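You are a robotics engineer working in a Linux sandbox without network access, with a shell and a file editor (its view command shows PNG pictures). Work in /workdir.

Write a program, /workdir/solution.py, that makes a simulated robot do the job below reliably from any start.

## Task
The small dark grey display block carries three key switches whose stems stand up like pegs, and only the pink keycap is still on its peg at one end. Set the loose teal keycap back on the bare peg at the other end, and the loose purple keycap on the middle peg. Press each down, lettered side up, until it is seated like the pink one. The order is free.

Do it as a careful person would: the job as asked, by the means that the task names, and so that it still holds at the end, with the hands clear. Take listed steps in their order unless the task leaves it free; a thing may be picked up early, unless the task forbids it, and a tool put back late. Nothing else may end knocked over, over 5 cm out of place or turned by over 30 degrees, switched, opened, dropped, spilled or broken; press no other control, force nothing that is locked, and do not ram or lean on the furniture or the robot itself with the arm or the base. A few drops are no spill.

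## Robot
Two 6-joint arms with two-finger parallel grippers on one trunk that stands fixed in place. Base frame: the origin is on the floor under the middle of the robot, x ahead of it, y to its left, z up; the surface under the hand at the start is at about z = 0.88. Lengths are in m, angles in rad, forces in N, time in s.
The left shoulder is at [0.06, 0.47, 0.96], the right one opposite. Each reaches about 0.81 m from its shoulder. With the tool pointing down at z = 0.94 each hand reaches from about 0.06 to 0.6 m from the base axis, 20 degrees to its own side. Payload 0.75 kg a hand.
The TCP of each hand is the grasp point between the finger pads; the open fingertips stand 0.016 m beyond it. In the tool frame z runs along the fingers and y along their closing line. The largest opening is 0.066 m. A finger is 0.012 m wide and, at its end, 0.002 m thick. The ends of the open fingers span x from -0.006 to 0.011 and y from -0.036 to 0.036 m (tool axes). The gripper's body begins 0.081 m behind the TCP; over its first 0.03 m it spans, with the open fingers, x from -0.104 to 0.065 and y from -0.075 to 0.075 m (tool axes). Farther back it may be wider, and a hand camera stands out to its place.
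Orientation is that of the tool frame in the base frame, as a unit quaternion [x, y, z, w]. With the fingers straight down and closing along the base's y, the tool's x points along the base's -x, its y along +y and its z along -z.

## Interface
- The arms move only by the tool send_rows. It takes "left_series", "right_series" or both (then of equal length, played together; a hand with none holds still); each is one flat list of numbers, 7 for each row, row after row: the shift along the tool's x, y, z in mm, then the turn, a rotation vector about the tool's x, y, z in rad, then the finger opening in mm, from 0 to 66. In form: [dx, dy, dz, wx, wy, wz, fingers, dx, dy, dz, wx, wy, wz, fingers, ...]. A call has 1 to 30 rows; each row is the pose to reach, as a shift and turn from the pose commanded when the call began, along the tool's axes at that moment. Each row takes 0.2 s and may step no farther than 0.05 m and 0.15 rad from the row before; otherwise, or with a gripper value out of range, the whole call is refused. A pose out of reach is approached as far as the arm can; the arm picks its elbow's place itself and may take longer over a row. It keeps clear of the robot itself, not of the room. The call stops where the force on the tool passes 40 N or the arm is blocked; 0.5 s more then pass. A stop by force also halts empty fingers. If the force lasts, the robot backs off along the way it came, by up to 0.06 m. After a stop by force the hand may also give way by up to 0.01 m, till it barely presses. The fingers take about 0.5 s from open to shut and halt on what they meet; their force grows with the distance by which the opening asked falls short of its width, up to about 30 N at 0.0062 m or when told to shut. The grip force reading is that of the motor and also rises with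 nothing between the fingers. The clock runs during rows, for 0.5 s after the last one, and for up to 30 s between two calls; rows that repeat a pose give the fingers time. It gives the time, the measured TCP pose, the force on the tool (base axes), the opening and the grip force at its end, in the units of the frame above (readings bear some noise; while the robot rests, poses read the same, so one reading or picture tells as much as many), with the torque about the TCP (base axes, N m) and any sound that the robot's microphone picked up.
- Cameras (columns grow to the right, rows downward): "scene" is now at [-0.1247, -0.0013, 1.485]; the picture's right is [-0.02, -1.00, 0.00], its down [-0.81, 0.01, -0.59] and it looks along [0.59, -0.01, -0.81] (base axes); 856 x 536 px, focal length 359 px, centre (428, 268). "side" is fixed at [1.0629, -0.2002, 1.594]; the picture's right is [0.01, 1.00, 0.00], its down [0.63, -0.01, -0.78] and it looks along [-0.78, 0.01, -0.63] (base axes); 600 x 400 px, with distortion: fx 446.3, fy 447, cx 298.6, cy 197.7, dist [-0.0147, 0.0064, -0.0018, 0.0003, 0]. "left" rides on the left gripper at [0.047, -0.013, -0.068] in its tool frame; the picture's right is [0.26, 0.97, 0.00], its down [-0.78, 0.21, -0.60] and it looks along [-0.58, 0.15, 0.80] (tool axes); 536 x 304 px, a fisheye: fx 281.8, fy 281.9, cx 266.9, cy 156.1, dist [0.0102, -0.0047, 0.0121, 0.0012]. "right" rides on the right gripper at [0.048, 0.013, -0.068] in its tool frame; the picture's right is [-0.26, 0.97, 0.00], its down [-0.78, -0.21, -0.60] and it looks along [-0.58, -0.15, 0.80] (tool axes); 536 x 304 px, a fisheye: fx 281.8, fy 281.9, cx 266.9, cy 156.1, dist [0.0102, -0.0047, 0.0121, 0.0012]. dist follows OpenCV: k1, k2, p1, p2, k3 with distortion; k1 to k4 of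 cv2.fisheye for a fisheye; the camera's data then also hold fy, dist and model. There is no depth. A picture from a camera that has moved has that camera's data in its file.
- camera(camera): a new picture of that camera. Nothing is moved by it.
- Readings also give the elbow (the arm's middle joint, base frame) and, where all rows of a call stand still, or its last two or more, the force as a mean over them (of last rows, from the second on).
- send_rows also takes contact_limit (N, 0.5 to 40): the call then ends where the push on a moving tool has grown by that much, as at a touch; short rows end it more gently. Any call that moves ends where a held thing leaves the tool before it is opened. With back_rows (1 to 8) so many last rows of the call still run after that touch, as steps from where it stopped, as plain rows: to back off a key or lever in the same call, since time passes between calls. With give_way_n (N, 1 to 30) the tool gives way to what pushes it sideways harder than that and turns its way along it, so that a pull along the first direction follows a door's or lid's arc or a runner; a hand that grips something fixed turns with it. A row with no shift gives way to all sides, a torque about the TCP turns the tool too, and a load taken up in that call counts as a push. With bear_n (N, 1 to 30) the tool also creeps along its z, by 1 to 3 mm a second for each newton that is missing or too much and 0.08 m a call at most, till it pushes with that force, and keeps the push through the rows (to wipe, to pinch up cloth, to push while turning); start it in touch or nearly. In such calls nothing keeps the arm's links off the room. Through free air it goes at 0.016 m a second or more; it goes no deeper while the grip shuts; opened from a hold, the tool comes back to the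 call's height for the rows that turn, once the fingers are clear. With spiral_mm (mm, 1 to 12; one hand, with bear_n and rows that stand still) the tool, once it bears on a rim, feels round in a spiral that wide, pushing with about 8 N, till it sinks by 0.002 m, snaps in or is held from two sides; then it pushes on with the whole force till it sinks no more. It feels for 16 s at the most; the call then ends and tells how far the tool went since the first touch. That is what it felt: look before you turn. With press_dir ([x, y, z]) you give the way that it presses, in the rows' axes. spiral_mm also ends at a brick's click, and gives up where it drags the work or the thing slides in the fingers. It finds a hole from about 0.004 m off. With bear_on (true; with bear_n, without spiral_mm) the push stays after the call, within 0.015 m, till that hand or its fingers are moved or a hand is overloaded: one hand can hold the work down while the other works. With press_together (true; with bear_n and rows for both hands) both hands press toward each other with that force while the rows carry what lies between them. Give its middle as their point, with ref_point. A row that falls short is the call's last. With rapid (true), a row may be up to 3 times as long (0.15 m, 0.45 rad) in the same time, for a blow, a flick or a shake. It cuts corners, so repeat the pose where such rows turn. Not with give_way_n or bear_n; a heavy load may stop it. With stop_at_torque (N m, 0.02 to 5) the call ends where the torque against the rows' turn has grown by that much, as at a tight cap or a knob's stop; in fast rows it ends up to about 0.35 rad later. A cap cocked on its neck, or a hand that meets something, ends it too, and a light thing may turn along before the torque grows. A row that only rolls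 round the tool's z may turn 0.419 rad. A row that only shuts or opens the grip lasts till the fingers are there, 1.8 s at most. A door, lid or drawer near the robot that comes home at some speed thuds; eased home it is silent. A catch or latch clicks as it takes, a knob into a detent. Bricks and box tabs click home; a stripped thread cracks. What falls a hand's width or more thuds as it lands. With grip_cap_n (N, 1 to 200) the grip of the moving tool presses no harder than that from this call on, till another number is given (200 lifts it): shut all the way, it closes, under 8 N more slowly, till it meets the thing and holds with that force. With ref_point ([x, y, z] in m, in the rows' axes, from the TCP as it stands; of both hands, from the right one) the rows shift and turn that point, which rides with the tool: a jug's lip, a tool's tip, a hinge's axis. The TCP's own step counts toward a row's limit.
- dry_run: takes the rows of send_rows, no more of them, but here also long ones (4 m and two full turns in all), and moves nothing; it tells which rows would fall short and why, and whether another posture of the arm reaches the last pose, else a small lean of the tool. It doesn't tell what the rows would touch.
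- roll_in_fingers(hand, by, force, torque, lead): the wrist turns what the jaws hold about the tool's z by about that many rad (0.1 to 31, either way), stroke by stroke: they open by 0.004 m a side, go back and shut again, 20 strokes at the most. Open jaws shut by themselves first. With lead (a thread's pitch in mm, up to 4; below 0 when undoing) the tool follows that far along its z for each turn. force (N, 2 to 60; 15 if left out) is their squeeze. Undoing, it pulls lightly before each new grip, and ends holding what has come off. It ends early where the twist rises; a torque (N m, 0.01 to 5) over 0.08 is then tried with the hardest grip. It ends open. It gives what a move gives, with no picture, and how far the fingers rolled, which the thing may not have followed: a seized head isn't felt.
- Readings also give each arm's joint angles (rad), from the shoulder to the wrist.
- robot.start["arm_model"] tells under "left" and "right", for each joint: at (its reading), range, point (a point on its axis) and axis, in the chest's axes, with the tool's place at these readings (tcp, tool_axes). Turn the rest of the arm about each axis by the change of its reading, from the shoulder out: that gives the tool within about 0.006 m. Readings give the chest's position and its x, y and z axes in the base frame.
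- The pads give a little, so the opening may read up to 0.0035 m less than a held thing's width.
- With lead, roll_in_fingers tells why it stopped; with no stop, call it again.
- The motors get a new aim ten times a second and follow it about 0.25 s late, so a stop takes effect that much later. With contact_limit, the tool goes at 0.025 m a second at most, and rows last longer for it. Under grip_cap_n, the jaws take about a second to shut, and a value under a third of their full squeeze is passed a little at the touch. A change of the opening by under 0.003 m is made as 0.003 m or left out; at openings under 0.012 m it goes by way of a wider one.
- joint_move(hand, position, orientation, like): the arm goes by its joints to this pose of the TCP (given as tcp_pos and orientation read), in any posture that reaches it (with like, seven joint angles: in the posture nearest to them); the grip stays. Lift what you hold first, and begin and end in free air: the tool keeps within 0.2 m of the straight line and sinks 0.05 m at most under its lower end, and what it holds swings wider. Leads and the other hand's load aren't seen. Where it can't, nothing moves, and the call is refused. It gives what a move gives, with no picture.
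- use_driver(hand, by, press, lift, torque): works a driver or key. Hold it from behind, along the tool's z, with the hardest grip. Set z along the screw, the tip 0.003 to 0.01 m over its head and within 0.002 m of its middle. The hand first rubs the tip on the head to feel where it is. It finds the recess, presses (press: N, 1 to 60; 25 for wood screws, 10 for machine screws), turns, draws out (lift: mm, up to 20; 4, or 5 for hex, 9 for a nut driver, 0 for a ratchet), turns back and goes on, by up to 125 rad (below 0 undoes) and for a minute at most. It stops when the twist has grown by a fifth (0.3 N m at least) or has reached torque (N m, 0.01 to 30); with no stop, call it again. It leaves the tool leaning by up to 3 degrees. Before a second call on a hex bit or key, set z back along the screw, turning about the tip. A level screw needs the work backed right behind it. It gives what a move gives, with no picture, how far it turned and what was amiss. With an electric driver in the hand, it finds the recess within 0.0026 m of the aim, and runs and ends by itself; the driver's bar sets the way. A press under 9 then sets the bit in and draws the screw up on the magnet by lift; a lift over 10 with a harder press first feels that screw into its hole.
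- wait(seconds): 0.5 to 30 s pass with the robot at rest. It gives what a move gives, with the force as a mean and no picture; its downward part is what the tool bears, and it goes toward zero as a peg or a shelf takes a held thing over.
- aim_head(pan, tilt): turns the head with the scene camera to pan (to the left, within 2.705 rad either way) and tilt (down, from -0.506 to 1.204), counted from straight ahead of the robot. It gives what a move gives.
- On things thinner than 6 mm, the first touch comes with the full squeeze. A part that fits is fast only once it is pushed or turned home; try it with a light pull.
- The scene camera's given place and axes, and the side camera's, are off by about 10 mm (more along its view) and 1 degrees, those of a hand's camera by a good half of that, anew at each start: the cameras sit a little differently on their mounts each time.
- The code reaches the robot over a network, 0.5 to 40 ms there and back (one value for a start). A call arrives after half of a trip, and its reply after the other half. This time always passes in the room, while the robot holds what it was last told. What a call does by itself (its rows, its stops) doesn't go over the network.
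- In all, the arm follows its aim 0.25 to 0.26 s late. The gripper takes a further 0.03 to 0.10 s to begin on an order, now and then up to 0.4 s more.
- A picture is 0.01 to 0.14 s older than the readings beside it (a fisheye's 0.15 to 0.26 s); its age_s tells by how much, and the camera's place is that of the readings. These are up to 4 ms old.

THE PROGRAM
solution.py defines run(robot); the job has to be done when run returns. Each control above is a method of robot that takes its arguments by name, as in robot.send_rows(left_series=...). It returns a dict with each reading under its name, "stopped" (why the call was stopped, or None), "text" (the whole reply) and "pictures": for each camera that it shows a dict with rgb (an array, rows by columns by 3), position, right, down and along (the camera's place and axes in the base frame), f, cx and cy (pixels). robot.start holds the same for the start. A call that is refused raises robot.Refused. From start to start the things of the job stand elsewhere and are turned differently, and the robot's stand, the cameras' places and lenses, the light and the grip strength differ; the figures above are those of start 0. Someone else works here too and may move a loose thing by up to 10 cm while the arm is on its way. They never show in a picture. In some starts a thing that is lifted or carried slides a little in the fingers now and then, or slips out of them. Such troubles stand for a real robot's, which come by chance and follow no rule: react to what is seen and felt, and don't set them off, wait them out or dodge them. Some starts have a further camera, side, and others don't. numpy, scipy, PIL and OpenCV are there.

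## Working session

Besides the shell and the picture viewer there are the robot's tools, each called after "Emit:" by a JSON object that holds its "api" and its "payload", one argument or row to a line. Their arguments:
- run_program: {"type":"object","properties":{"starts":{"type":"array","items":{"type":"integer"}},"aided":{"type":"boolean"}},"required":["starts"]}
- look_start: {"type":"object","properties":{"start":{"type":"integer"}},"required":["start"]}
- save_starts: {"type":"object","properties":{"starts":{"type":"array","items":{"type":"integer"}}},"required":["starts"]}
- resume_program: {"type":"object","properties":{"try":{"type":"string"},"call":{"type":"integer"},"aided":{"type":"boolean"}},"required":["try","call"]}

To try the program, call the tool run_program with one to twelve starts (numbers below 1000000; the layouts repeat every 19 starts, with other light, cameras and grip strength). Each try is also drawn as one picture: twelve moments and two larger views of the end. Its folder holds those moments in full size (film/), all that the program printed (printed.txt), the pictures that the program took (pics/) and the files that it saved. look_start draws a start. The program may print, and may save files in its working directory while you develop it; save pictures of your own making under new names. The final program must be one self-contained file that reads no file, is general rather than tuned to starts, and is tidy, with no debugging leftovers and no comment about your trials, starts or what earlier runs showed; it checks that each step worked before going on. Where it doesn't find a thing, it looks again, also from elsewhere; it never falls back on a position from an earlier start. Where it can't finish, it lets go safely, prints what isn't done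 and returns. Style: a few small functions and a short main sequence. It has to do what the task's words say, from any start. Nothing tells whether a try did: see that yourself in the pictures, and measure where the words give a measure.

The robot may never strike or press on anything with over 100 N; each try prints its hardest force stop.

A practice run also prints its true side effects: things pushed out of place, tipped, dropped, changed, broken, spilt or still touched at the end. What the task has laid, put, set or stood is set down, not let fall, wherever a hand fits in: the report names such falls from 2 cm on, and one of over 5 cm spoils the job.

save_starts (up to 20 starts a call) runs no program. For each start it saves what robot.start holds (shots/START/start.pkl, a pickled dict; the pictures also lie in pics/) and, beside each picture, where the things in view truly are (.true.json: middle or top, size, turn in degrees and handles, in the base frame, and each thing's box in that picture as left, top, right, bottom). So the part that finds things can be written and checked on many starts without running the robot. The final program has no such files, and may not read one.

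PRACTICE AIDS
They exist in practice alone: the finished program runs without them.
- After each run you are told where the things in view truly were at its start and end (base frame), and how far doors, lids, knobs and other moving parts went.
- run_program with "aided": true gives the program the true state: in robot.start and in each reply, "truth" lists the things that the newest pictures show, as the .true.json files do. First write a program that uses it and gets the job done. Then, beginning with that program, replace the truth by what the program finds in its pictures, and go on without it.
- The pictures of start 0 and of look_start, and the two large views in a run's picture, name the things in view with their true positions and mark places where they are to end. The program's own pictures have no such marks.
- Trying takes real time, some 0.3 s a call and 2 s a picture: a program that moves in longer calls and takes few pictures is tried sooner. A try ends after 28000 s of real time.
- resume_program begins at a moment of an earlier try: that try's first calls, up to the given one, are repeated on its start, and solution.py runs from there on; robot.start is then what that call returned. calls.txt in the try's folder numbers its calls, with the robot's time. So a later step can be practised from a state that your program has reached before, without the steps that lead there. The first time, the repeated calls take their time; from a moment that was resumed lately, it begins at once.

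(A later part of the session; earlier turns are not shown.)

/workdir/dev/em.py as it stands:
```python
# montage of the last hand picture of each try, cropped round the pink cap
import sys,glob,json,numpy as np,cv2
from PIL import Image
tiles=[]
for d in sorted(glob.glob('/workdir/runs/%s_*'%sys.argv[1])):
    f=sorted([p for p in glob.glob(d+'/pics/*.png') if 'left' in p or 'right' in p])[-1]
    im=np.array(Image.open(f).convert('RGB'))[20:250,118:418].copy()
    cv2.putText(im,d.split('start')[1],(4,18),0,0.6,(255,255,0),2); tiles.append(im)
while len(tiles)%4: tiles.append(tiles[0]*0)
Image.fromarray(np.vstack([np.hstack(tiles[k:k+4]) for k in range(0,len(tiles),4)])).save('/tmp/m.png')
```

View /tmp/m.png

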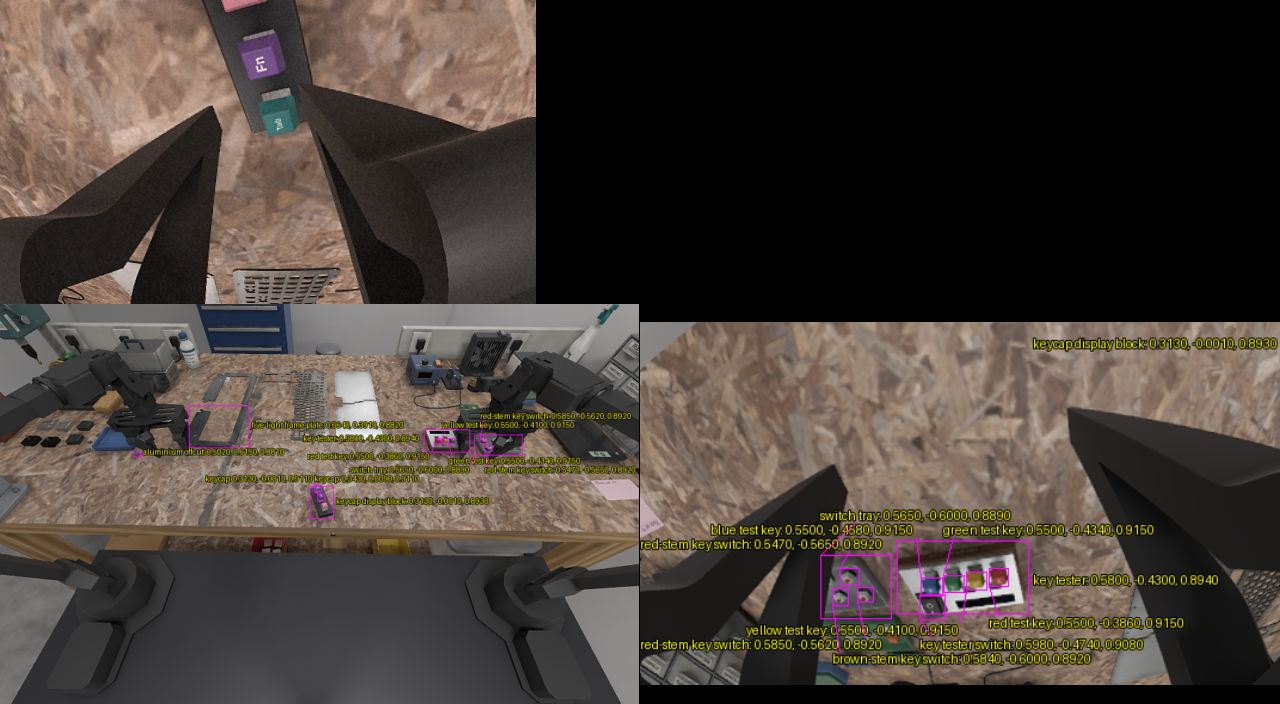

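Emit:
{"api": "run_program", "payload": {
  "starts": [5001,5102,5203,5304,5405,5506,5607,5708,5809,5910,6011,6112]
}}

```text
start 5001: the program ran to its end; ended at 234 s after 150 calls; force stops 0; side effects: none; picture: runs/039_start5001/film.png
truly, at the start (base frame, m): keycap display block middle [0.478, 0.11, 0.893], turned 67.0 degrees; keycap middle [0.4, 0.15, 0.884], turned -90.0 degrees; keycap middle [0.38, -0.07, 0.884], turned -90.0 degrees; keycap middle [0.491, 0.139, 0.911], turned 67.0 degrees; divider strip middle [0.65, 0.193, 0.881], turned -91.0 degrees; five-light frame plate middle [0.664, 0.391, 0.882], turned -91.0 degrees; number-pad switch plate middle [0.7, 0.044, 0.881], turned -89.0 degrees
truly, at the end (base frame, m): keycap display block middle [0.478, 0.11, 0.893], turned 67.0 degrees; red test key middle [0.55, -0.386, 0.915], slid to -0.0 (shut 0.0, open 0.004); yellow test key middle [0.55, -0.41, 0.915], slid to -0.0 (shut 0.0, open 0.004); green test key middle [0.55, -0.434, 0.915], slid to -0.0 (shut 0.0, open 0.004); blue test key middle [0.55, -0.458, 0.915], slid to -0.0 (shut 0.0, open 0.004); key tester middle [0.58, -0.43, 0.894], turned -90.0 degrees; keycap middle [0.491, 0.139, 0.911], turned 67.0 degrees; key tester switch middle [0.598, -0.474, 0.908], turned to 9.0 degrees (shut 9.0, open -9.0); keycap middle [0.478, 0.11, 0.911], turned 69.0 degrees; red-stem key switch middle [0.547, -0.565, 0.892], turned -66.0 degrees; keycap middle [0.466, 0.08, 0.911], turned 68.0 degrees; aluminium offcut middle [0.502, 0.615, 0.881], turned -26.0 degrees; five-light frame plate middle [0.664, 0.391, 0.882], turned -91.0 degrees; red-stem key switch middle [0.585, -0.562, 0.892], turned -91.0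 degrees; switch tray middle [0.565, -0.6, 0.889], turned -88.0 degrees; brown-stem key switch middle [0.584, -0.6, 0.892], turned -66.0 degrees
truly, parts that move: key tester switch turns from 9 (shut) to -9 (open) degrees: 9 at the start, 9 to 9 on the way, 9 at the end; red test key slides from 0 (shut) to 4 (open) mm: -0 at the start, -0 to -0 on the way, -0 at the end; yellow test key slides from 0 (shut) to 4 (open) mm: -0 at the start, -0 to -0 on the way, -0 at the end; green test key slides from 0 (shut) to 4 (open) mm: -0 at the start, -0 to -0 on the way, -0 at the end; blue test key slides from 0 (shut) to 4 (open) mm: -0 at the start, -0 to -0 on the way, -0 at the end

start 5102: the program ran to its end; ended at 262 s after 186 calls; force stops 0; side effects: none; picture: runs/039_start5102/film.png
truly, at the start (base frame, m): keycap display block middle [0.256, 0.084, 0.893], turned -78.0 degrees; keycap middle [0.262, 0.053, 0.911], turned -78.0 degrees; keycap middle [0.38, -0.02, 0.884], turned -90.0 degrees; keycap middle [0.4, 0.2, 0.884], turned -90.0 degrees; red test key middle [0.55, -0.336, 0.915], slid to -0.0 (shut 0.0, open 0.004); yellow test key middle [0.55, -0.36, 0.915], slid to -0.0 (shut 0.0, open 0.004)
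truly, at the end (base frame, m): keycap display block middle [0.256, 0.083, 0.893], turned -78.0 degrees; yellow test key middle [0.55, -0.36, 0.915], slid to -0.0 (shut 0.0, open 0.004); green test key middle [0.55, -0.384, 0.915], slid to -0.0 (shut 0.0, open 0.004); red test key middle [0.55, -0.336, 0.915], slid to -0.0 (shut 0.0, open 0.004); blue test key middle [0.55, -0.408, 0.915], slid to -0.0 (shut 0.0, open 0.004); keycap middle [0.249, 0.114, 0.911], turned -78.0 degrees; key tester middle [0.58, -0.38, 0.894], turned -90.0 degrees; key tester switch middle [0.598, -0.424, 0.908], turned to 9.0 degrees (shut 9.0, open -9.0); red-stem key switch middle [0.547, -0.515, 0.892], turned -66.0 degrees; keycap middle [0.256, 0.083, 0.911], turned -77.0 degrees; brown-stem key switch middle [0.547, -0.547, 0.892], turned -96.0 degrees; red-stem key switch middle [0.585, -0.512, 0.892], turned -91.0 degrees; keycap middle [0.263, 0.052, 0.911], turned -78.0 degrees; switch tray middle [0.565, -0.55, 0.889], turned -88.0 degrees; blue-stem key switch middle [0.546, -0.59, 0.892], turned -71.0 degrees; brown-stem key switch middle [0.584, -0.55, 0.892], turned -66.0 degrees
truly, parts that move: red test key slides from 0 (shut) to 4 (open) mm: -0 at the start, -0 to -0 on the way, -0 at the end; yellow test key slides from 0 (shut) to 4 (open) mm: -0 at the start, -0 to -0 on the way, -0 at the end; green test key slides from 0 (shut) to 4 (open) mm: -0 at the start, -0 to -0 on the way, -0 at the end; blue test key slides from 0 (shut) to 4 (open) mm: -0 at the start, -0 to -0 on the way, -0 at the end; key tester switch turns from 9 (shut) to -9 (open) degrees: 9 at the start, 9 to 9 on the way, 9 at the end
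Trouble with the teal cap: stopped in row 4 (left hand): the held thing left the tool; the commanded pose is now the measured one.
Trouble with the teal cap: stopped in row 10 (left hand): the held thing left the tool; the commanded pose is now the measured one.

start 5203: the program ran to its end; ended at 163 s after 102 calls; force stops 0; side effects: none; picture: runs/039_start5203/film.png
truly, at the start (base frame, m): keycap display block middle [0.273, 0.003, 0.893], turned 178.0 degrees; keycap middle [0.241, 0.004, 0.911], turned 178.0 degrees; keycap middle [0.4, 0.15, 0.884], turned -90.0 degrees; keycap middle [0.38, -0.07, 0.884], turned -90.0 degrees; divider strip middle [0.65, 0.193, 0.881], turned -91.0 degrees; number-pad switch plate middle [0.7, 0.044, 0.881], turned -89.0 degrees; red test key middle [0.55, -0.386, 0.915], slid to -0.0 (shut 0.0, open 0.004); yellow test key middle [0.55, -0.41, 0.915], slid to -0.0 (shut 0.0, open 0.004); five-light frame plate middle [0.664, 0.39, 0.882], turned -91.0 degrees
truly, at the end (base frame, m): keycap display block middle [0.273, 0.002, 0.893], turned 177.0 degrees; red test key middle [0.55, -0.386, 0.915], slid to -0.0 (shut 0.0, open 0.004); yellow test key middle [0.55, -0.41, 0.915], slid to -0.0 (shut 0.0, open 0.004); green test key middle [0.55, -0.434, 0.915], slid to -0.0 (shut 0.0, open 0.004); blue test key middle [0.55, -0.458, 0.915], slid to -0.0 (shut 0.0, open 0.004); key tester middle [0.58, -0.43, 0.894], turned -90.0 degrees; key tester switch middle [0.598, -0.474, 0.908], turned to 9.0 degrees (shut 9.0, open -9.0); red-stem key switch middle [0.547, -0.565, 0.892], turned -66.0 degrees; aluminium offcut middle [0.502, 0.615, 0.881], turned -26.0 degrees; five-light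 frame plate middle [0.664, 0.39, 0.882], turned -91.0 degrees; brown-stem key switch middle [0.547, -0.598, 0.892], turned -96.0 degrees; red-stem key switch middle [0.584, -0.562, 0.892], turned -91.0 degrees; switch tray middle [0.565, -0.6, 0.889], turned -88.0 degrees; keycap middle [0.305, 0.0, 0.911], turned 176.0 degrees; blue-stem key switch middle [0.546, -0.64, 0.892], turned -71.0 degrees; keycap middle [0.273, 0.002, 0.911], turned 177.0 degrees
truly, parts that move: red test key slides from 0 (shut) to 4 (open) mm: -0 at the start, -0 to -0 on the way, -0 at the end; yellow test key slides from 0 (shut) to 4 (open) mm: -0 at the start, -0 to -0 on the way, -0 at the end; green test key slides from 0 (shut) to 4 (open) mm: -0 at the start, -0 to -0 on the way, -0 at the end; blue test key slides from 0 (shut) to 4 (open) mm: -0 at the start, -0 to -0 on the way, -0 at the end; key tester switch turns from 9 (shut) to -9 (open) degrees: 9 at the start, 9 to 9 on the way, 9 at the end

start 5304: the program ran to its end; ended at 325 s after 216 calls; force stops 0; side effects: none; picture: runs/039_start5304/film.png
truly, at the start (base frame, m): keycap display block middle [0.312, -0.003, 0.893], turned -163.0 degrees; keycap middle [0.281, -0.013, 0.911], turned -163.0 degrees; keycap middle [0.38, -0.07, 0.884], turned -90.0 degrees; keycap middle [0.4, 0.15, 0.884], turned -90.0 degrees; divider strip middle [0.65, 0.193, 0.881], turned -91.0 degrees; red test key middle [0.55, -0.386, 0.915], slid to -0.0 (shut 0.0, open 0.004); number-pad switch plate middle [0.7, 0.044, 0.881], turned -89.0 degrees; five-light frame plate middle [0.664, 0.39, 0.882], turned -91.0 degrees; yellow test key middle [0.55, -0.41, 0.915], slid to -0.0 (shut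 0.0, open 0.004)
truly, at the end (base frame, m): keycap display block middle [0.312, -0.003, 0.893], turned -163.0 degrees; red test key middle [0.55, -0.386, 0.915], slid to -0.0 (shut 0.0, open 0.004); yellow test key middle [0.55, -0.41, 0.915], slid to -0.0 (shut 0.0, open 0.004); green test key middle [0.55, -0.434, 0.915], slid to -0.0 (shut 0.0, open 0.004); blue test key middle [0.55, -0.458, 0.915], slid to -0.0 (shut 0.0, open 0.004); key tester middle [0.58, -0.43, 0.894], turned -90.0 degrees; key tester switch middle [0.598, -0.474, 0.908], turned to 9.0 degrees (shut 9.0, open -9.0); red-stem key switch middle [0.547, -0.565, 0.892], turned -66.0 degrees; aluminium offcut middle [0.502, 0.615, 0.881], turned -26.0 degrees; brown-stem key switch middle [0.547, -0.598, 0.892], turned -96.0 degrees; five-light frame plate middle [0.664, 0.39, 0.882], turned -91.0 degrees; red-stem key switch middle [0.584, -0.562, 0.892], turned -91.0 degrees; keycap middle [0.343, 0.006, 0.911], turned -162.0 degrees; switch tray middle [0.565, -0.6, 0.889], turned -88.0 degrees; keycap middle [0.312, -0.003, 0.911], turned -163.0 degrees; brown-stem key switch middle [0.584, -0.6, 0.892], turned -66.0 degrees
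truly, parts that move: red test key slides from 0 (shut) to 4 (open) mm: -0 at the start, -0 to -0 on the way, -0 at the end; yellow test key slides from 0 (shut) to 4 (open) mm: -0 at the start, -0 to -0 on the way, -0 at the end; green test key slides from 0 (shut) to 4 (open) mm: -0 at the start, -0 to -0 on the way, -0 at the end; blue test key slides from 0 (shut) to 4 (open) mm: -0 at the start, -0 to -0 on the way, -0 at the end; key tester switch turns from 9 (shut) to -9 (open) degrees: 9 at the start, 9 to 9 on the way, 9 at the end
Trouble with the purple cap: stopped in row 7 (right hand): the held thing left the tool; the commanded pose is now the measured one.
Trouble with the purple cap: stopped in row 4 (right hand): the held thing left the tool; the commanded pose is now the measured one.

start 5405: the program ran to its end; ended at 367 s after 234 calls; force stops 0; side effects: none; picture: runs/039_start5405/film.png
truly, at the start (base frame, m): keycap display block middle [0.431, 0.024, 0.893], turned -54.0 degrees; keycap middle [0.38, -0.12, 0.884], turned -90.0 degrees; keycap middle [0.4, 0.1, 0.884], turned -90.0 degrees; keycap middle [0.45, -0.002, 0.911], turned -54.0 degrees; red test key middle [0.55, -0.436, 0.915], slid to -0.0 (shut 0.0, open 0.004); yellow test key middle [0.55, -0.46, 0.915], slid to -0.0 (shut 0.0, open 0.004); short base plate middle [0.707, -0.185, 0.881], turned -91.0 degrees; green test key middle [0.55, -0.484, 0.915], slid to -0.0 (shut 0.0, open 0.004); number-pad switch plate middle [0.7, -0.006, 0.881], turned -89.0 degrees; divider strip middle [0.65, 0.143, 0.881], turned -91.0 degrees; blue test key middle [0.55, -0.508, 0.915], slid to -0.0 (shut 0.0, open 0.004); key tester middle [0.58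, -0.48, 0.894], turned -90.0 degrees
truly, at the end (base frame, m): keycap display block middle [0.431, 0.024, 0.893], turned -54.0 degrees; red test key middle [0.55, -0.436, 0.915], slid to -0.0 (shut 0.0, open 0.004); yellow test key middle [0.55, -0.46, 0.915], slid to -0.0 (shut 0.0, open 0.004); green test key middle [0.55, -0.484, 0.915], slid to -0.0 (shut 0.0, open 0.004); blue test key middle [0.55, -0.508, 0.915], slid to -0.0 (shut 0.0, open 0.004); key tester middle [0.58, -0.48, 0.894], turned -90.0 degrees; key tester switch middle [0.598, -0.524, 0.908], turned to 9.0 degrees (shut 9.0, open -9.0); keycap middle [0.412, 0.05, 0.911], turned -54.0 degrees; five-light frame plate middle [0.664, 0.341, 0.882], turned -91.0 degrees; keycap middle [0.431, 0.024, 0.911], turned -54.0 degrees; keycap middle [0.45, -0.002, 0.911], turned -54.0 degrees; finished parts tray middle [0.57, 0.65, 0.89], turned -87.0 degrees; switch tray middle [0.565, -0.65, 0.889], turned -88.0 degrees; divider strip middle [0.65, 0.143, 0.881], turned -91.0 degrees; brown-stem key switch middle [0.584, -0.65, 0.892], turned -66.0 degrees; blue-stem key switch middle [0.546, -0.69, 0.892], turned -71.0 degrees
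truly, parts that move: red test key slides from 0 (shut) to 4 (open) mm: -0 at the start, -0 to -0 on the way, -0 at the end; yellow test key slides from 0 (shut) to 4 (open) mm: -0 at the start, -0 to -0 on the way, -0 at the end; green test key slides from 0 (shut) to 4 (open) mm: -0 at the start, -0 to -0 on the way, -0 at the end; blue test key slides from 0 (shut) to 4 (open) mm: -0 at the start, -0 to -0 on the way, -0 at the end; key tester switch turns from 9 (shut) to -9 (open) degrees: 9 at the start, 9 to 9 on the way, 9 at the end
Trouble with the teal cap: stopped in row 5 (left hand): the held thing left the tool; the commanded pose is now the measured one.

start 5506: the program ran to its end; ended at 254 s after 157 calls; force stops 0; side effects: none; picture: runs/039_start5506/film.png
truly, at the start (base frame, m): keycap display block middle [0.438, 0.04, 0.893], turned 176.0 degrees; keycap middle [0.4, 0.1, 0.884], turned -90.0 degrees; keycap middle [0.406, 0.042, 0.911], turned 176.0 degrees; keycap middle [0.38, -0.12, 0.884], turned -90.0 degrees; divider strip middle [0.65, 0.143, 0.881], turned -91.0 degrees; five-light frame plate middle [0.664, 0.341, 0.882], turned -91.0 degrees; number-pad switch plate middle [0.7, -0.006, 0.881], turned -89.0 degrees
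truly, at the end (base frame, m): keycap display block middle [0.438, 0.041, 0.893], turned 177.0 degrees; red test key middle [0.55, -0.436, 0.915], slid to -0.0 (shut 0.0, open 0.004); yellow test key middle [0.55, -0.46, 0.915], slid to -0.0 (shut 0.0, open 0.004); green test key middle [0.55, -0.484, 0.915], slid to -0.0 (shut 0.0, open 0.004); blue test key middle [0.55, -0.508, 0.915], slid to -0.0 (shut 0.0, open 0.004); aluminium offcut middle [0.502, 0.565, 0.881], turned -26.0 degrees; key tester middle [0.58, -0.48, 0.894], turned -90.0 degrees; key tester switch middle [0.598, -0.524, 0.908], turned to 9.0 degrees (shut 9.0, open -9.0); five-light frame plate middle [0.664, 0.341, 0.882], turned -91.0 degrees; keycap middle [0.406, 0.043, 0.911], turned 177.0 degrees; keycap middle [0.438, 0.041, 0.911], turned 179.0 degrees; keycap middle [0.47, 0.039, 0.911], turned 179.0 degrees; finished parts tray middle [0.57, 0.65, 0.89], turned -87.0 degrees; switch tray middle [0.565, -0.65, 0.889], turned -88.0 degrees; divider strip middle [0.65, 0.143, 0.881], turned -91.0 degrees; blue-stem key switch middle [0.546, -0.69, 0.892], turned -71.0 degrees
truly, parts that move: red test key slides from 0 (shut) to 4 (open) mm: -0 at the start, -0 to -0 on the way, -0 at the end; yellow test key slides from 0 (shut) to 4 (open) mm: -0 at the start, -0 to -0 on the way, -0 at the end; green test key slides from 0 (shut) to 4 (open) mm: -0 at the start, -0 to -0 on the way, -0 at the end; blue test key slides from 0 (shut) to 4 (open) mm: -0 at the start, -0 to -0 on the way, -0 at the end; key tester switch turns from 9 (shut) to -9 (open) degrees: 9 at the start, 9 to 9 on the way, 9 at the end
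Trouble with the purple cap: stopped in row 20 (right hand): the held thing left the tool; the commanded pose is now the measured one.

start 5607: the program ran to its end; ended at 167 s after 111 calls; force stops 0; side effects: none; picture: runs/039_start5607/film.png
truly, at the start (base frame, m): keycap display block middle [0.308, 0.07, 0.893], turned -149.0 degrees; keycap middle [0.281, 0.054, 0.911], turned -149.0 degrees; keycap middle [0.4, 0.15, 0.884], turned -90.0 degrees; keycap middle [0.38, -0.07, 0.884], turned -90.0 degrees; divider strip middle [0.65, 0.193, 0.881], turned -91.0 degrees; red test key middle [0.55, -0.386, 0.915], slid to -0.0 (shut 0.0, open 0.004); number-pad switch plate middle [0.7, 0.044, 0.881], turned -89.0 degrees; five-light frame plate middle [0.664, 0.39, 0.882], turned -91.0 degrees; yellow test key middle [0.55, -0.41, 0.915], slid to -0.0 (shut 0.0, open 0.004)
truly, at the end (base frame, m): keycap display block middle [0.309, 0.069, 0.893], turned -150.0 degrees; red test key middle [0.55, -0.386, 0.915], slid to -0.0 (shut 0.0, open 0.004); yellow test key middle [0.55, -0.41, 0.915], slid to -0.0 (shut 0.0, open 0.004); green test key middle [0.55, -0.434, 0.915], slid to -0.0 (shut 0.0, open 0.004); blue test key middle [0.55, -0.458, 0.915], slid to -0.0 (shut 0.0, open 0.004); key tester middle [0.58, -0.43, 0.894], turned -90.0 degrees; keycap middle [0.337, 0.085, 0.911], turned -150.0 degrees; keycap middle [0.309, 0.069, 0.911], turned -150.0 degrees; key tester switch middle [0.598, -0.474, 0.908], turned to 9.0 degrees (shut 9.0, open -9.0); keycap middle [0.282, 0.053, 0.911], turned -150.0 degrees; red-stem key switch middle [0.547, -0.565, 0.892], turned -66.0 degrees; aluminium offcut middle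 [0.502, 0.615, 0.881], turned -26.0 degrees; five-light frame plate middle [0.664, 0.39, 0.882], turned -91.0 degrees; red-stem key switch middle [0.584, -0.562, 0.892], turned -91.0 degrees; switch tray middle [0.565, -0.6, 0.889], turned -88.0 degrees; brown-stem key switch middle [0.584, -0.6, 0.892], turned -66.0 degrees
truly, parts that move: red test key slides from 0 (shut) to 4 (open) mm: -0 at the start, -0 to -0 on the way, -0 at the end; yellow test key slides from 0 (shut) to 4 (open) mm: -0 at the start, -0 to -0 on the way, -0 at the end; green test key slides from 0 (shut) to 4 (open) mm: -0 at the start, -0 to -0 on the way, -0 at the end; blue test key slides from 0 (shut) to 4 (open) mm: -0 at the start, -0 to -0 on the way, -0 at the end; key tester switch turns from 9 (shut) to -9 (open) degrees: 9 at the start, 9 to 9 on the way, 9 at the end

start 5708: the program ran to its end; ended at 267 s after 173 calls; force stops 0; side effects: none; picture: runs/039_start5708/film.png
truly, at the start (base frame, m): keycap display block middle [0.281, 0.079, 0.893], turned 106.0 degrees; keycap middle [0.38, -0.07, 0.884], turned -90.0 degrees; keycap middle [0.272, 0.11, 0.911], turned 106.0 degrees; keycap middle [0.4, 0.15, 0.884], turned -90.0 degrees; divider strip middle [0.65, 0.193, 0.881], turned -91.0 degrees; five-light frame plate middle [0.664, 0.391, 0.882], turned -91.0 degrees; red test key middle [0.55, -0.386, 0.915], slid to -0.0 (shut 0.0, open 0.004); aluminium offcut middle [0.502, 0.615, 0.881], turned -26.0 degrees
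truly, at the end (base frame, m): keycap display block middle [0.281, 0.08, 0.893], turned 106.0 degrees; red test key middle [0.55, -0.386, 0.915], slid to -0.0 (shut 0.0, open 0.004); yellow test key middle [0.55, -0.41, 0.915], slid to -0.0 (shut 0.0, open 0.004); green test key middle [0.55, -0.434, 0.915], slid to -0.0 (shut 0.0, open 0.004); blue test key middle [0.55, -0.458, 0.915], slid to -0.0 (shut 0.0, open 0.004); keycap middle [0.272, 0.11, 0.911], turned 106.0 degrees; key tester middle [0.58, -0.43, 0.894], turned -90.0 degrees; keycap middle [0.281, 0.08, 0.911], turned 107.0 degrees; key tester switch middle [0.598, -0.474, 0.908], turned to 9.0 degrees (shut 9.0, open -9.0); red-stem key switch middle [0.547, -0.565, 0.892], turned -66.0 degrees; aluminium offcut middle [0.502, 0.615, 0.881], turned -26.0 degrees; keycap middle [0.29, 0.049, 0.911], turned 106.0 degrees; five-light frame plate middle [0.664, 0.391, 0.882], turned -91.0 degrees; red-stem key switch middle [0.585, -0.562, 0.892], turned -91.0 degrees; switch tray middle [0.565, -0.6, 0.889], turned -88.0 degrees; divider strip middle [0.65, 0.193, 0.881], turned -91.0 degrees
truly, parts that move: red test key slides from 0 (shut) to 4 (open) mm: -0 at the start, -0 to -0 on the way, -0 at the end; yellow test key slides from 0 (shut) to 4 (open) mm: -0 at the start, -0 to -0 on the way, -0 at the end; green test key slides from 0 (shut) to 4 (open) mm: -0 at the start, -0 to -0 on the way, -0 at the end; blue test key slides from 0 (shut) to 4 (open) mm: -0 at the start, -0 to -0 on the way, -0 at the end; key tester switch turns from 9 (shut) to -9 (open) degrees: 9 at the start, 9 to 9 on the way, 9 at the end

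start 5809: the program ran to its end; ended at 173 s after 113 calls; force stops 0; side effects: none; picture: runs/039_start5809/film.png
truly, at the start (base frame, m): keycap display block middle [0.364, 0.021, 0.893], turned -38.0 degrees; keycap middle [0.38, -0.12, 0.884], turned -90.0 degrees; keycap middle [0.389, 0.001, 0.911], turned -38.0 degrees; keycap middle [0.4, 0.1, 0.884], turned -90.0 degrees; red test key middle [0.55, -0.436, 0.915], slid to -0.0 (shut 0.0, open 0.004); short base plate middle [0.707, -0.186, 0.881], turned -91.0 degrees; yellow test key middle [0.55, -0.46, 0.915], slid to -0.0 (shut 0.0, open 0.004); number-pad switch plate middle [0.7, -0.006, 0.881], turned -89.0 degrees; green test key middle [0.55, -0.484, 0.915], slid to -0.0 (shut 0.0, open 0.004)
truly, at the end (base frame, m): keycap display block middle [0.365, 0.019, 0.893], turned -37.0 degrees; red test key middle [0.55, -0.436, 0.915], slid to -0.0 (shut 0.0, open 0.004); yellow test key middle [0.55, -0.46, 0.915], slid to -0.0 (shut 0.0, open 0.004); green test key middle [0.55, -0.484, 0.915], slid to -0.0 (shut 0.0, open 0.004); blue test key middle [0.55, -0.508, 0.915], slid to -0.0 (shut 0.0, open 0.004); key tester middle [0.58, -0.48, 0.894], turned -90.0 degrees; key tester switch middle [0.598, -0.524, 0.908], turned to 9.0 degrees (shut 9.0, open -9.0); keycap middle [0.34, 0.038, 0.911], turned -37.0 degrees; five-light frame plate middle [0.664, 0.34, 0.882], turned -91.0 degrees; keycap middle [0.365, 0.019, 0.911], turned -38.0 degrees; keycap middle [0.39, 0.0, 0.911], turned -37.0 degrees; switch tray middle [0.565, -0.65, 0.889], turned -88.0 degrees; finished parts tray middle [0.57, 0.65, 0.89], turned -87.0 degrees; divider strip middle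 [0.65, 0.143, 0.881], turned -91.0 degrees; blue-stem key switch middle [0.546, -0.69, 0.892], turned -71.0 degrees; short base plate middle [0.707, -0.186, 0.881], turned -91.0 degrees
truly, parts that move: red test key slides from 0 (shut) to 4 (open) mm: -0 at the start, -0 to -0 on the way, -0 at the end; yellow test key slides from 0 (shut) to 4 (open) mm: -0 at the start, -0 to -0 on the way, -0 at the end; green test key slides from 0 (shut) to 4 (open) mm: -0 at the start, -0 to -0 on the way, -0 at the end; blue test key slides from 0 (shut) to 4 (open) mm: -0 at the start, -0 to -0 on the way, -0 at the end; key tester switch turns from 9 (shut) to -9 (open) degrees: 9 at the start, 9 to 9 on the way, 9 at the end

start 5910: the program ran to its end; ended at 162 s after 111 calls; force stops 0; side effects: none; picture: runs/039_start5910/film.png
truly, at the start (base frame, m): keycap display block middle [0.319, 0.061, 0.893], turned -79.0 degrees; keycap middle [0.325, 0.03, 0.911], turned -79.0 degrees; keycap middle [0.38, -0.07, 0.884], turned -90.0 degrees; keycap middle [0.4, 0.15, 0.884], turned -90.0 degrees; divider strip middle [0.65, 0.193, 0.881], turned -91.0 degrees; five-light frame plate middle [0.664, 0.391, 0.882], turned -91.0 degrees; aluminium offcut middle [0.502, 0.615, 0.881], turned -26.0 degrees; number-pad switch plate middle [0.7, 0.044, 0.881], turned -89.0 degrees; red test key middle [0.55, -0.386, 0.915], slid to -0.0 (shut 0.0, open 0.004)
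truly, at the end (base frame, m): keycap display block middle [0.318, 0.061, 0.893], turned -78.0 degrees; red test key middle [0.55, -0.386, 0.915], slid to -0.0 (shut 0.0, open 0.004); yellow test key middle [0.55, -0.41, 0.915], slid to -0.0 (shut 0.0, open 0.004); green test key middle [0.55, -0.434, 0.915], slid to -0.0 (shut 0.0, open 0.004); blue test key middle [0.55, -0.458, 0.915], slid to -0.0 (shut 0.0, open 0.004); keycap middle [0.312, 0.092, 0.911], turned -79.0 degrees; key tester middle [0.58, -0.43, 0.894], turned -90.0 degrees; keycap middle [0.318, 0.061, 0.911], turned -78.0 degrees; key tester switch middle [0.598, -0.474, 0.908], turned to 9.0 degrees (shut 9.0, open -9.0); red-stem key switch middle [0.547, -0.565, 0.892], turned -66.0 degrees; aluminium offcut middle [0.502, 0.615, 0.881], turned -26.0 degrees; keycap middle [0.325, 0.03, 0.911], turned -78.0 degrees; five-light frame plate middle [0.664, 0.391, 0.882], turned -91.0 degrees; red-stem key switch middle [0.585, -0.562, 0.892], turned -91.0 degrees; switch tray middle [0.565, -0.6, 0.889], turned -88.0 degrees; blue-stem key switch middle [0.546, -0.64, 0.892], turned -71.0 degrees
truly, parts that move: red test key slides from 0 (shut) to 4 (open) mm: -0 at the start, -0 to -0 on the way, -0 at the end; yellow test key slides from 0 (shut) to 4 (open) mm: -0 at the start, -0 to -0 on the way, -0 at the end; green test key slides from 0 (shut) to 4 (open) mm: -0 at the start, -0 to -0 on the way, -0 at the end; blue test key slides from 0 (shut) to 4 (open) mm: -0 at the start, -0 to -0 on the way, -0 at the end; key tester switch turns from 9 (shut) to -9 (open) degrees: 9 at the start, 9 to 9 on the way, 9 at the end

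start 6011: the program ran to its end; ended at 173 s after 105 calls; force stops 0; side effects: none; picture: runs/039_start6011/film.png
truly, at the start (base frame, m): keycap display block middle [0.274, 0.13, 0.893], turned 83.0 degrees; keycap middle [0.278, 0.162, 0.911], turned 83.0 degrees; keycap middle [0.38, -0.02, 0.884], turned -90.0 degrees; keycap middle [0.4, 0.2, 0.884], turned -90.0 degrees; divider strip middle [0.65, 0.243, 0.881], turned -91.0 degrees; red test key middle [0.55, -0.336, 0.915], slid to -0.0 (shut 0.0, open 0.004); five-light frame plate middle [0.664, 0.441, 0.882], turned -91.0 degrees; yellow test key middle [0.55, -0.36, 0.915], slid to -0.0 (shut 0.0, open 0.004)
truly, at the end (base frame, m): keycap display block middle [0.274, 0.131, 0.893], turned 84.0 degrees; keycap middle [0.278, 0.162, 0.911], turned 84.0 degrees; yellow test key middle [0.55, -0.36, 0.915], slid to -0.0 (shut 0.0, open 0.004); red test key middle [0.55, -0.336, 0.915], slid to -0.0 (shut 0.0, open 0.004); green test key middle [0.55, -0.384, 0.915], slid to -0.0 (shut 0.0, open 0.004); blue test key middle [0.55, -0.408, 0.915], slid to -0.0 (shut 0.0, open 0.004); keycap middle [0.274, 0.131, 0.911], turned 83.0 degrees; key tester middle [0.58, -0.38, 0.894], turned -90.0 degrees; keycap middle [0.271, 0.099, 0.911], turned 83.0 degrees; key tester switch middle [0.598, -0.424, 0.908], turned to 9.0 degrees (shut 9.0, open -9.0); red-stem key switch middle [0.547, -0.515, 0.892], turned -66.0 degrees; brown-stem key switch middle [0.547, -0.547, 0.892], turned -96.0 degrees; red-stem key switch middle [0.585, -0.512, 0.892], turned -91.0 degrees; switch tray middle [0.565, -0.55, 0.889], turned -88.0 degrees; blue-stem key switch middle [0.546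, -0.59, 0.892], turned -71.0 degrees; brown-stem key switch middle [0.584, -0.55, 0.892], turned -66.0 degrees
truly, parts that move: red test key slides from 0 (shut) to 4 (open) mm: -0 at the start, -0 to -0 on the way, -0 at the end; yellow test key slides from 0 (shut) to 4 (open) mm: -0 at the start, -0 to -0 on the way, -0 at the end; green test key slides from 0 (shut) to 4 (open) mm: -0 at the start, -0 to -0 on the way, -0 at the end; blue test key slides from 0 (shut) to 4 (open) mm: -0 at the start, -0 to -0 on the way, -0 at the end; key tester switch turns from 9 (shut) to -9 (open) degrees: 9 at the start, 9 to 9 on the way, 9 at the end

start 6112: the program ran to its end; ended at 171 s after 101 calls; force stops 0; side effects: none; picture: runs/039_start6112/film.png
truly, at the start (base frame, m): keycap display block middle [0.462, 0.068, 0.893], turned -58.0 degrees; keycap middle [0.4, 0.15, 0.884], turned -90.0 degrees; keycap middle [0.38, -0.07, 0.884], turned -90.0 degrees; keycap middle [0.479, 0.041, 0.911], turned -58.0 degrees; divider strip middle [0.65, 0.193, 0.881], turned -91.0 degrees; number-pad switch plate middle [0.7, 0.044, 0.881], turned -89.0 degrees; five-light frame plate middle [0.664, 0.39, 0.882], turned -91.0 degrees; red test key middle [0.55, -0.386, 0.915], slid to -0.0 (shut 0.0, open 0.004)
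truly, at the end (base frame, m): keycap display block middle [0.462, 0.068, 0.893], turned -59.0 degrees; red test key middle [0.55, -0.386, 0.915], slid to -0.0 (shut 0.0, open 0.004); yellow test key middle [0.55, -0.41, 0.915], slid to -0.0 (shut 0.0, open 0.004); green test key middle [0.55, -0.434, 0.915], slid to -0.0 (shut 0.0, open 0.004); blue test key middle [0.55, -0.458, 0.915], slid to -0.0 (shut 0.0, open 0.004); key tester middle [0.58, -0.43, 0.894], turned -90.0 degrees; key tester switch middle [0.598, -0.474, 0.908], turned to 9.0 degrees (shut 9.0, open -9.0); keycap middle [0.445, 0.096, 0.911], turned -59.0 degrees; red-stem key switch middle [0.547, -0.565, 0.892], turned -66.0 degrees; aluminium offcut middle [0.502, 0.615, 0.881], turned -26.0 degrees; keycap middle [0.462, 0.068, 0.911], turned -59.0 degrees; brown-stem key switch middle [0.547, -0.598, 0.892], turned -96.0 degrees; red-stem key switch middle [0.584, -0.562, 0.892], turned -91.0 degrees; five-light frame plate middle [0.664, 0.39, 0.882], turned -91.0 degrees; switch tray middle [0.565, -0.6, 0.889], turned -88.0 degrees; brown-stem key switch middle [0.584, -0.6, 0.892], turned -66.0 degrees
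truly, parts that move: red test key slides from 0 (shut) to 4 (open) mm: -0 at the start, -0 to -0 on the way, -0 at the end; yellow test key slides from 0 (shut) to 4 (open) mm: -0 at the start, -0 to -0 on the way, -0 at the end; green test key slides from 0 (shut) to 4 (open) mm: -0 at the start, -0 to -0 on the way, -0 at the end; blue test key slides from 0 (shut) to 4 (open) mm: -0 at the start, -0 to -0 on the way, -0 at the end; key tester switch turns from 9 (shut) to -9 (open) degrees: 9 at the start, 9 to 9 on the way, 9 at the end
```

```bash
cd /workdir/dev && sed -i 's/\[20:250,118:418\]/[0:190,118:418]/' em.py && python3 em.py 039; cd ..; cmp solution.py runs/039_start5001/solution.py && echo same; grep -c "Not done" runs/039_*/printed.txt | cut -d: -f2 | tr '\n' ' '
```

```text
same
0 0 0 0 0 0 0 0 0 0 0 0 
```

View /tmp/m.png

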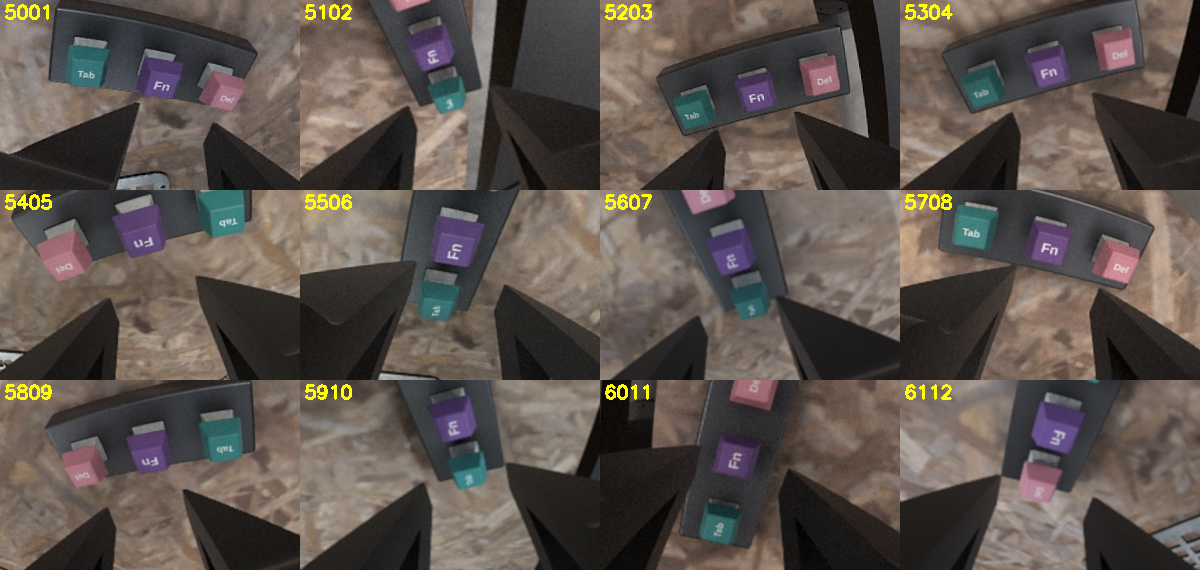

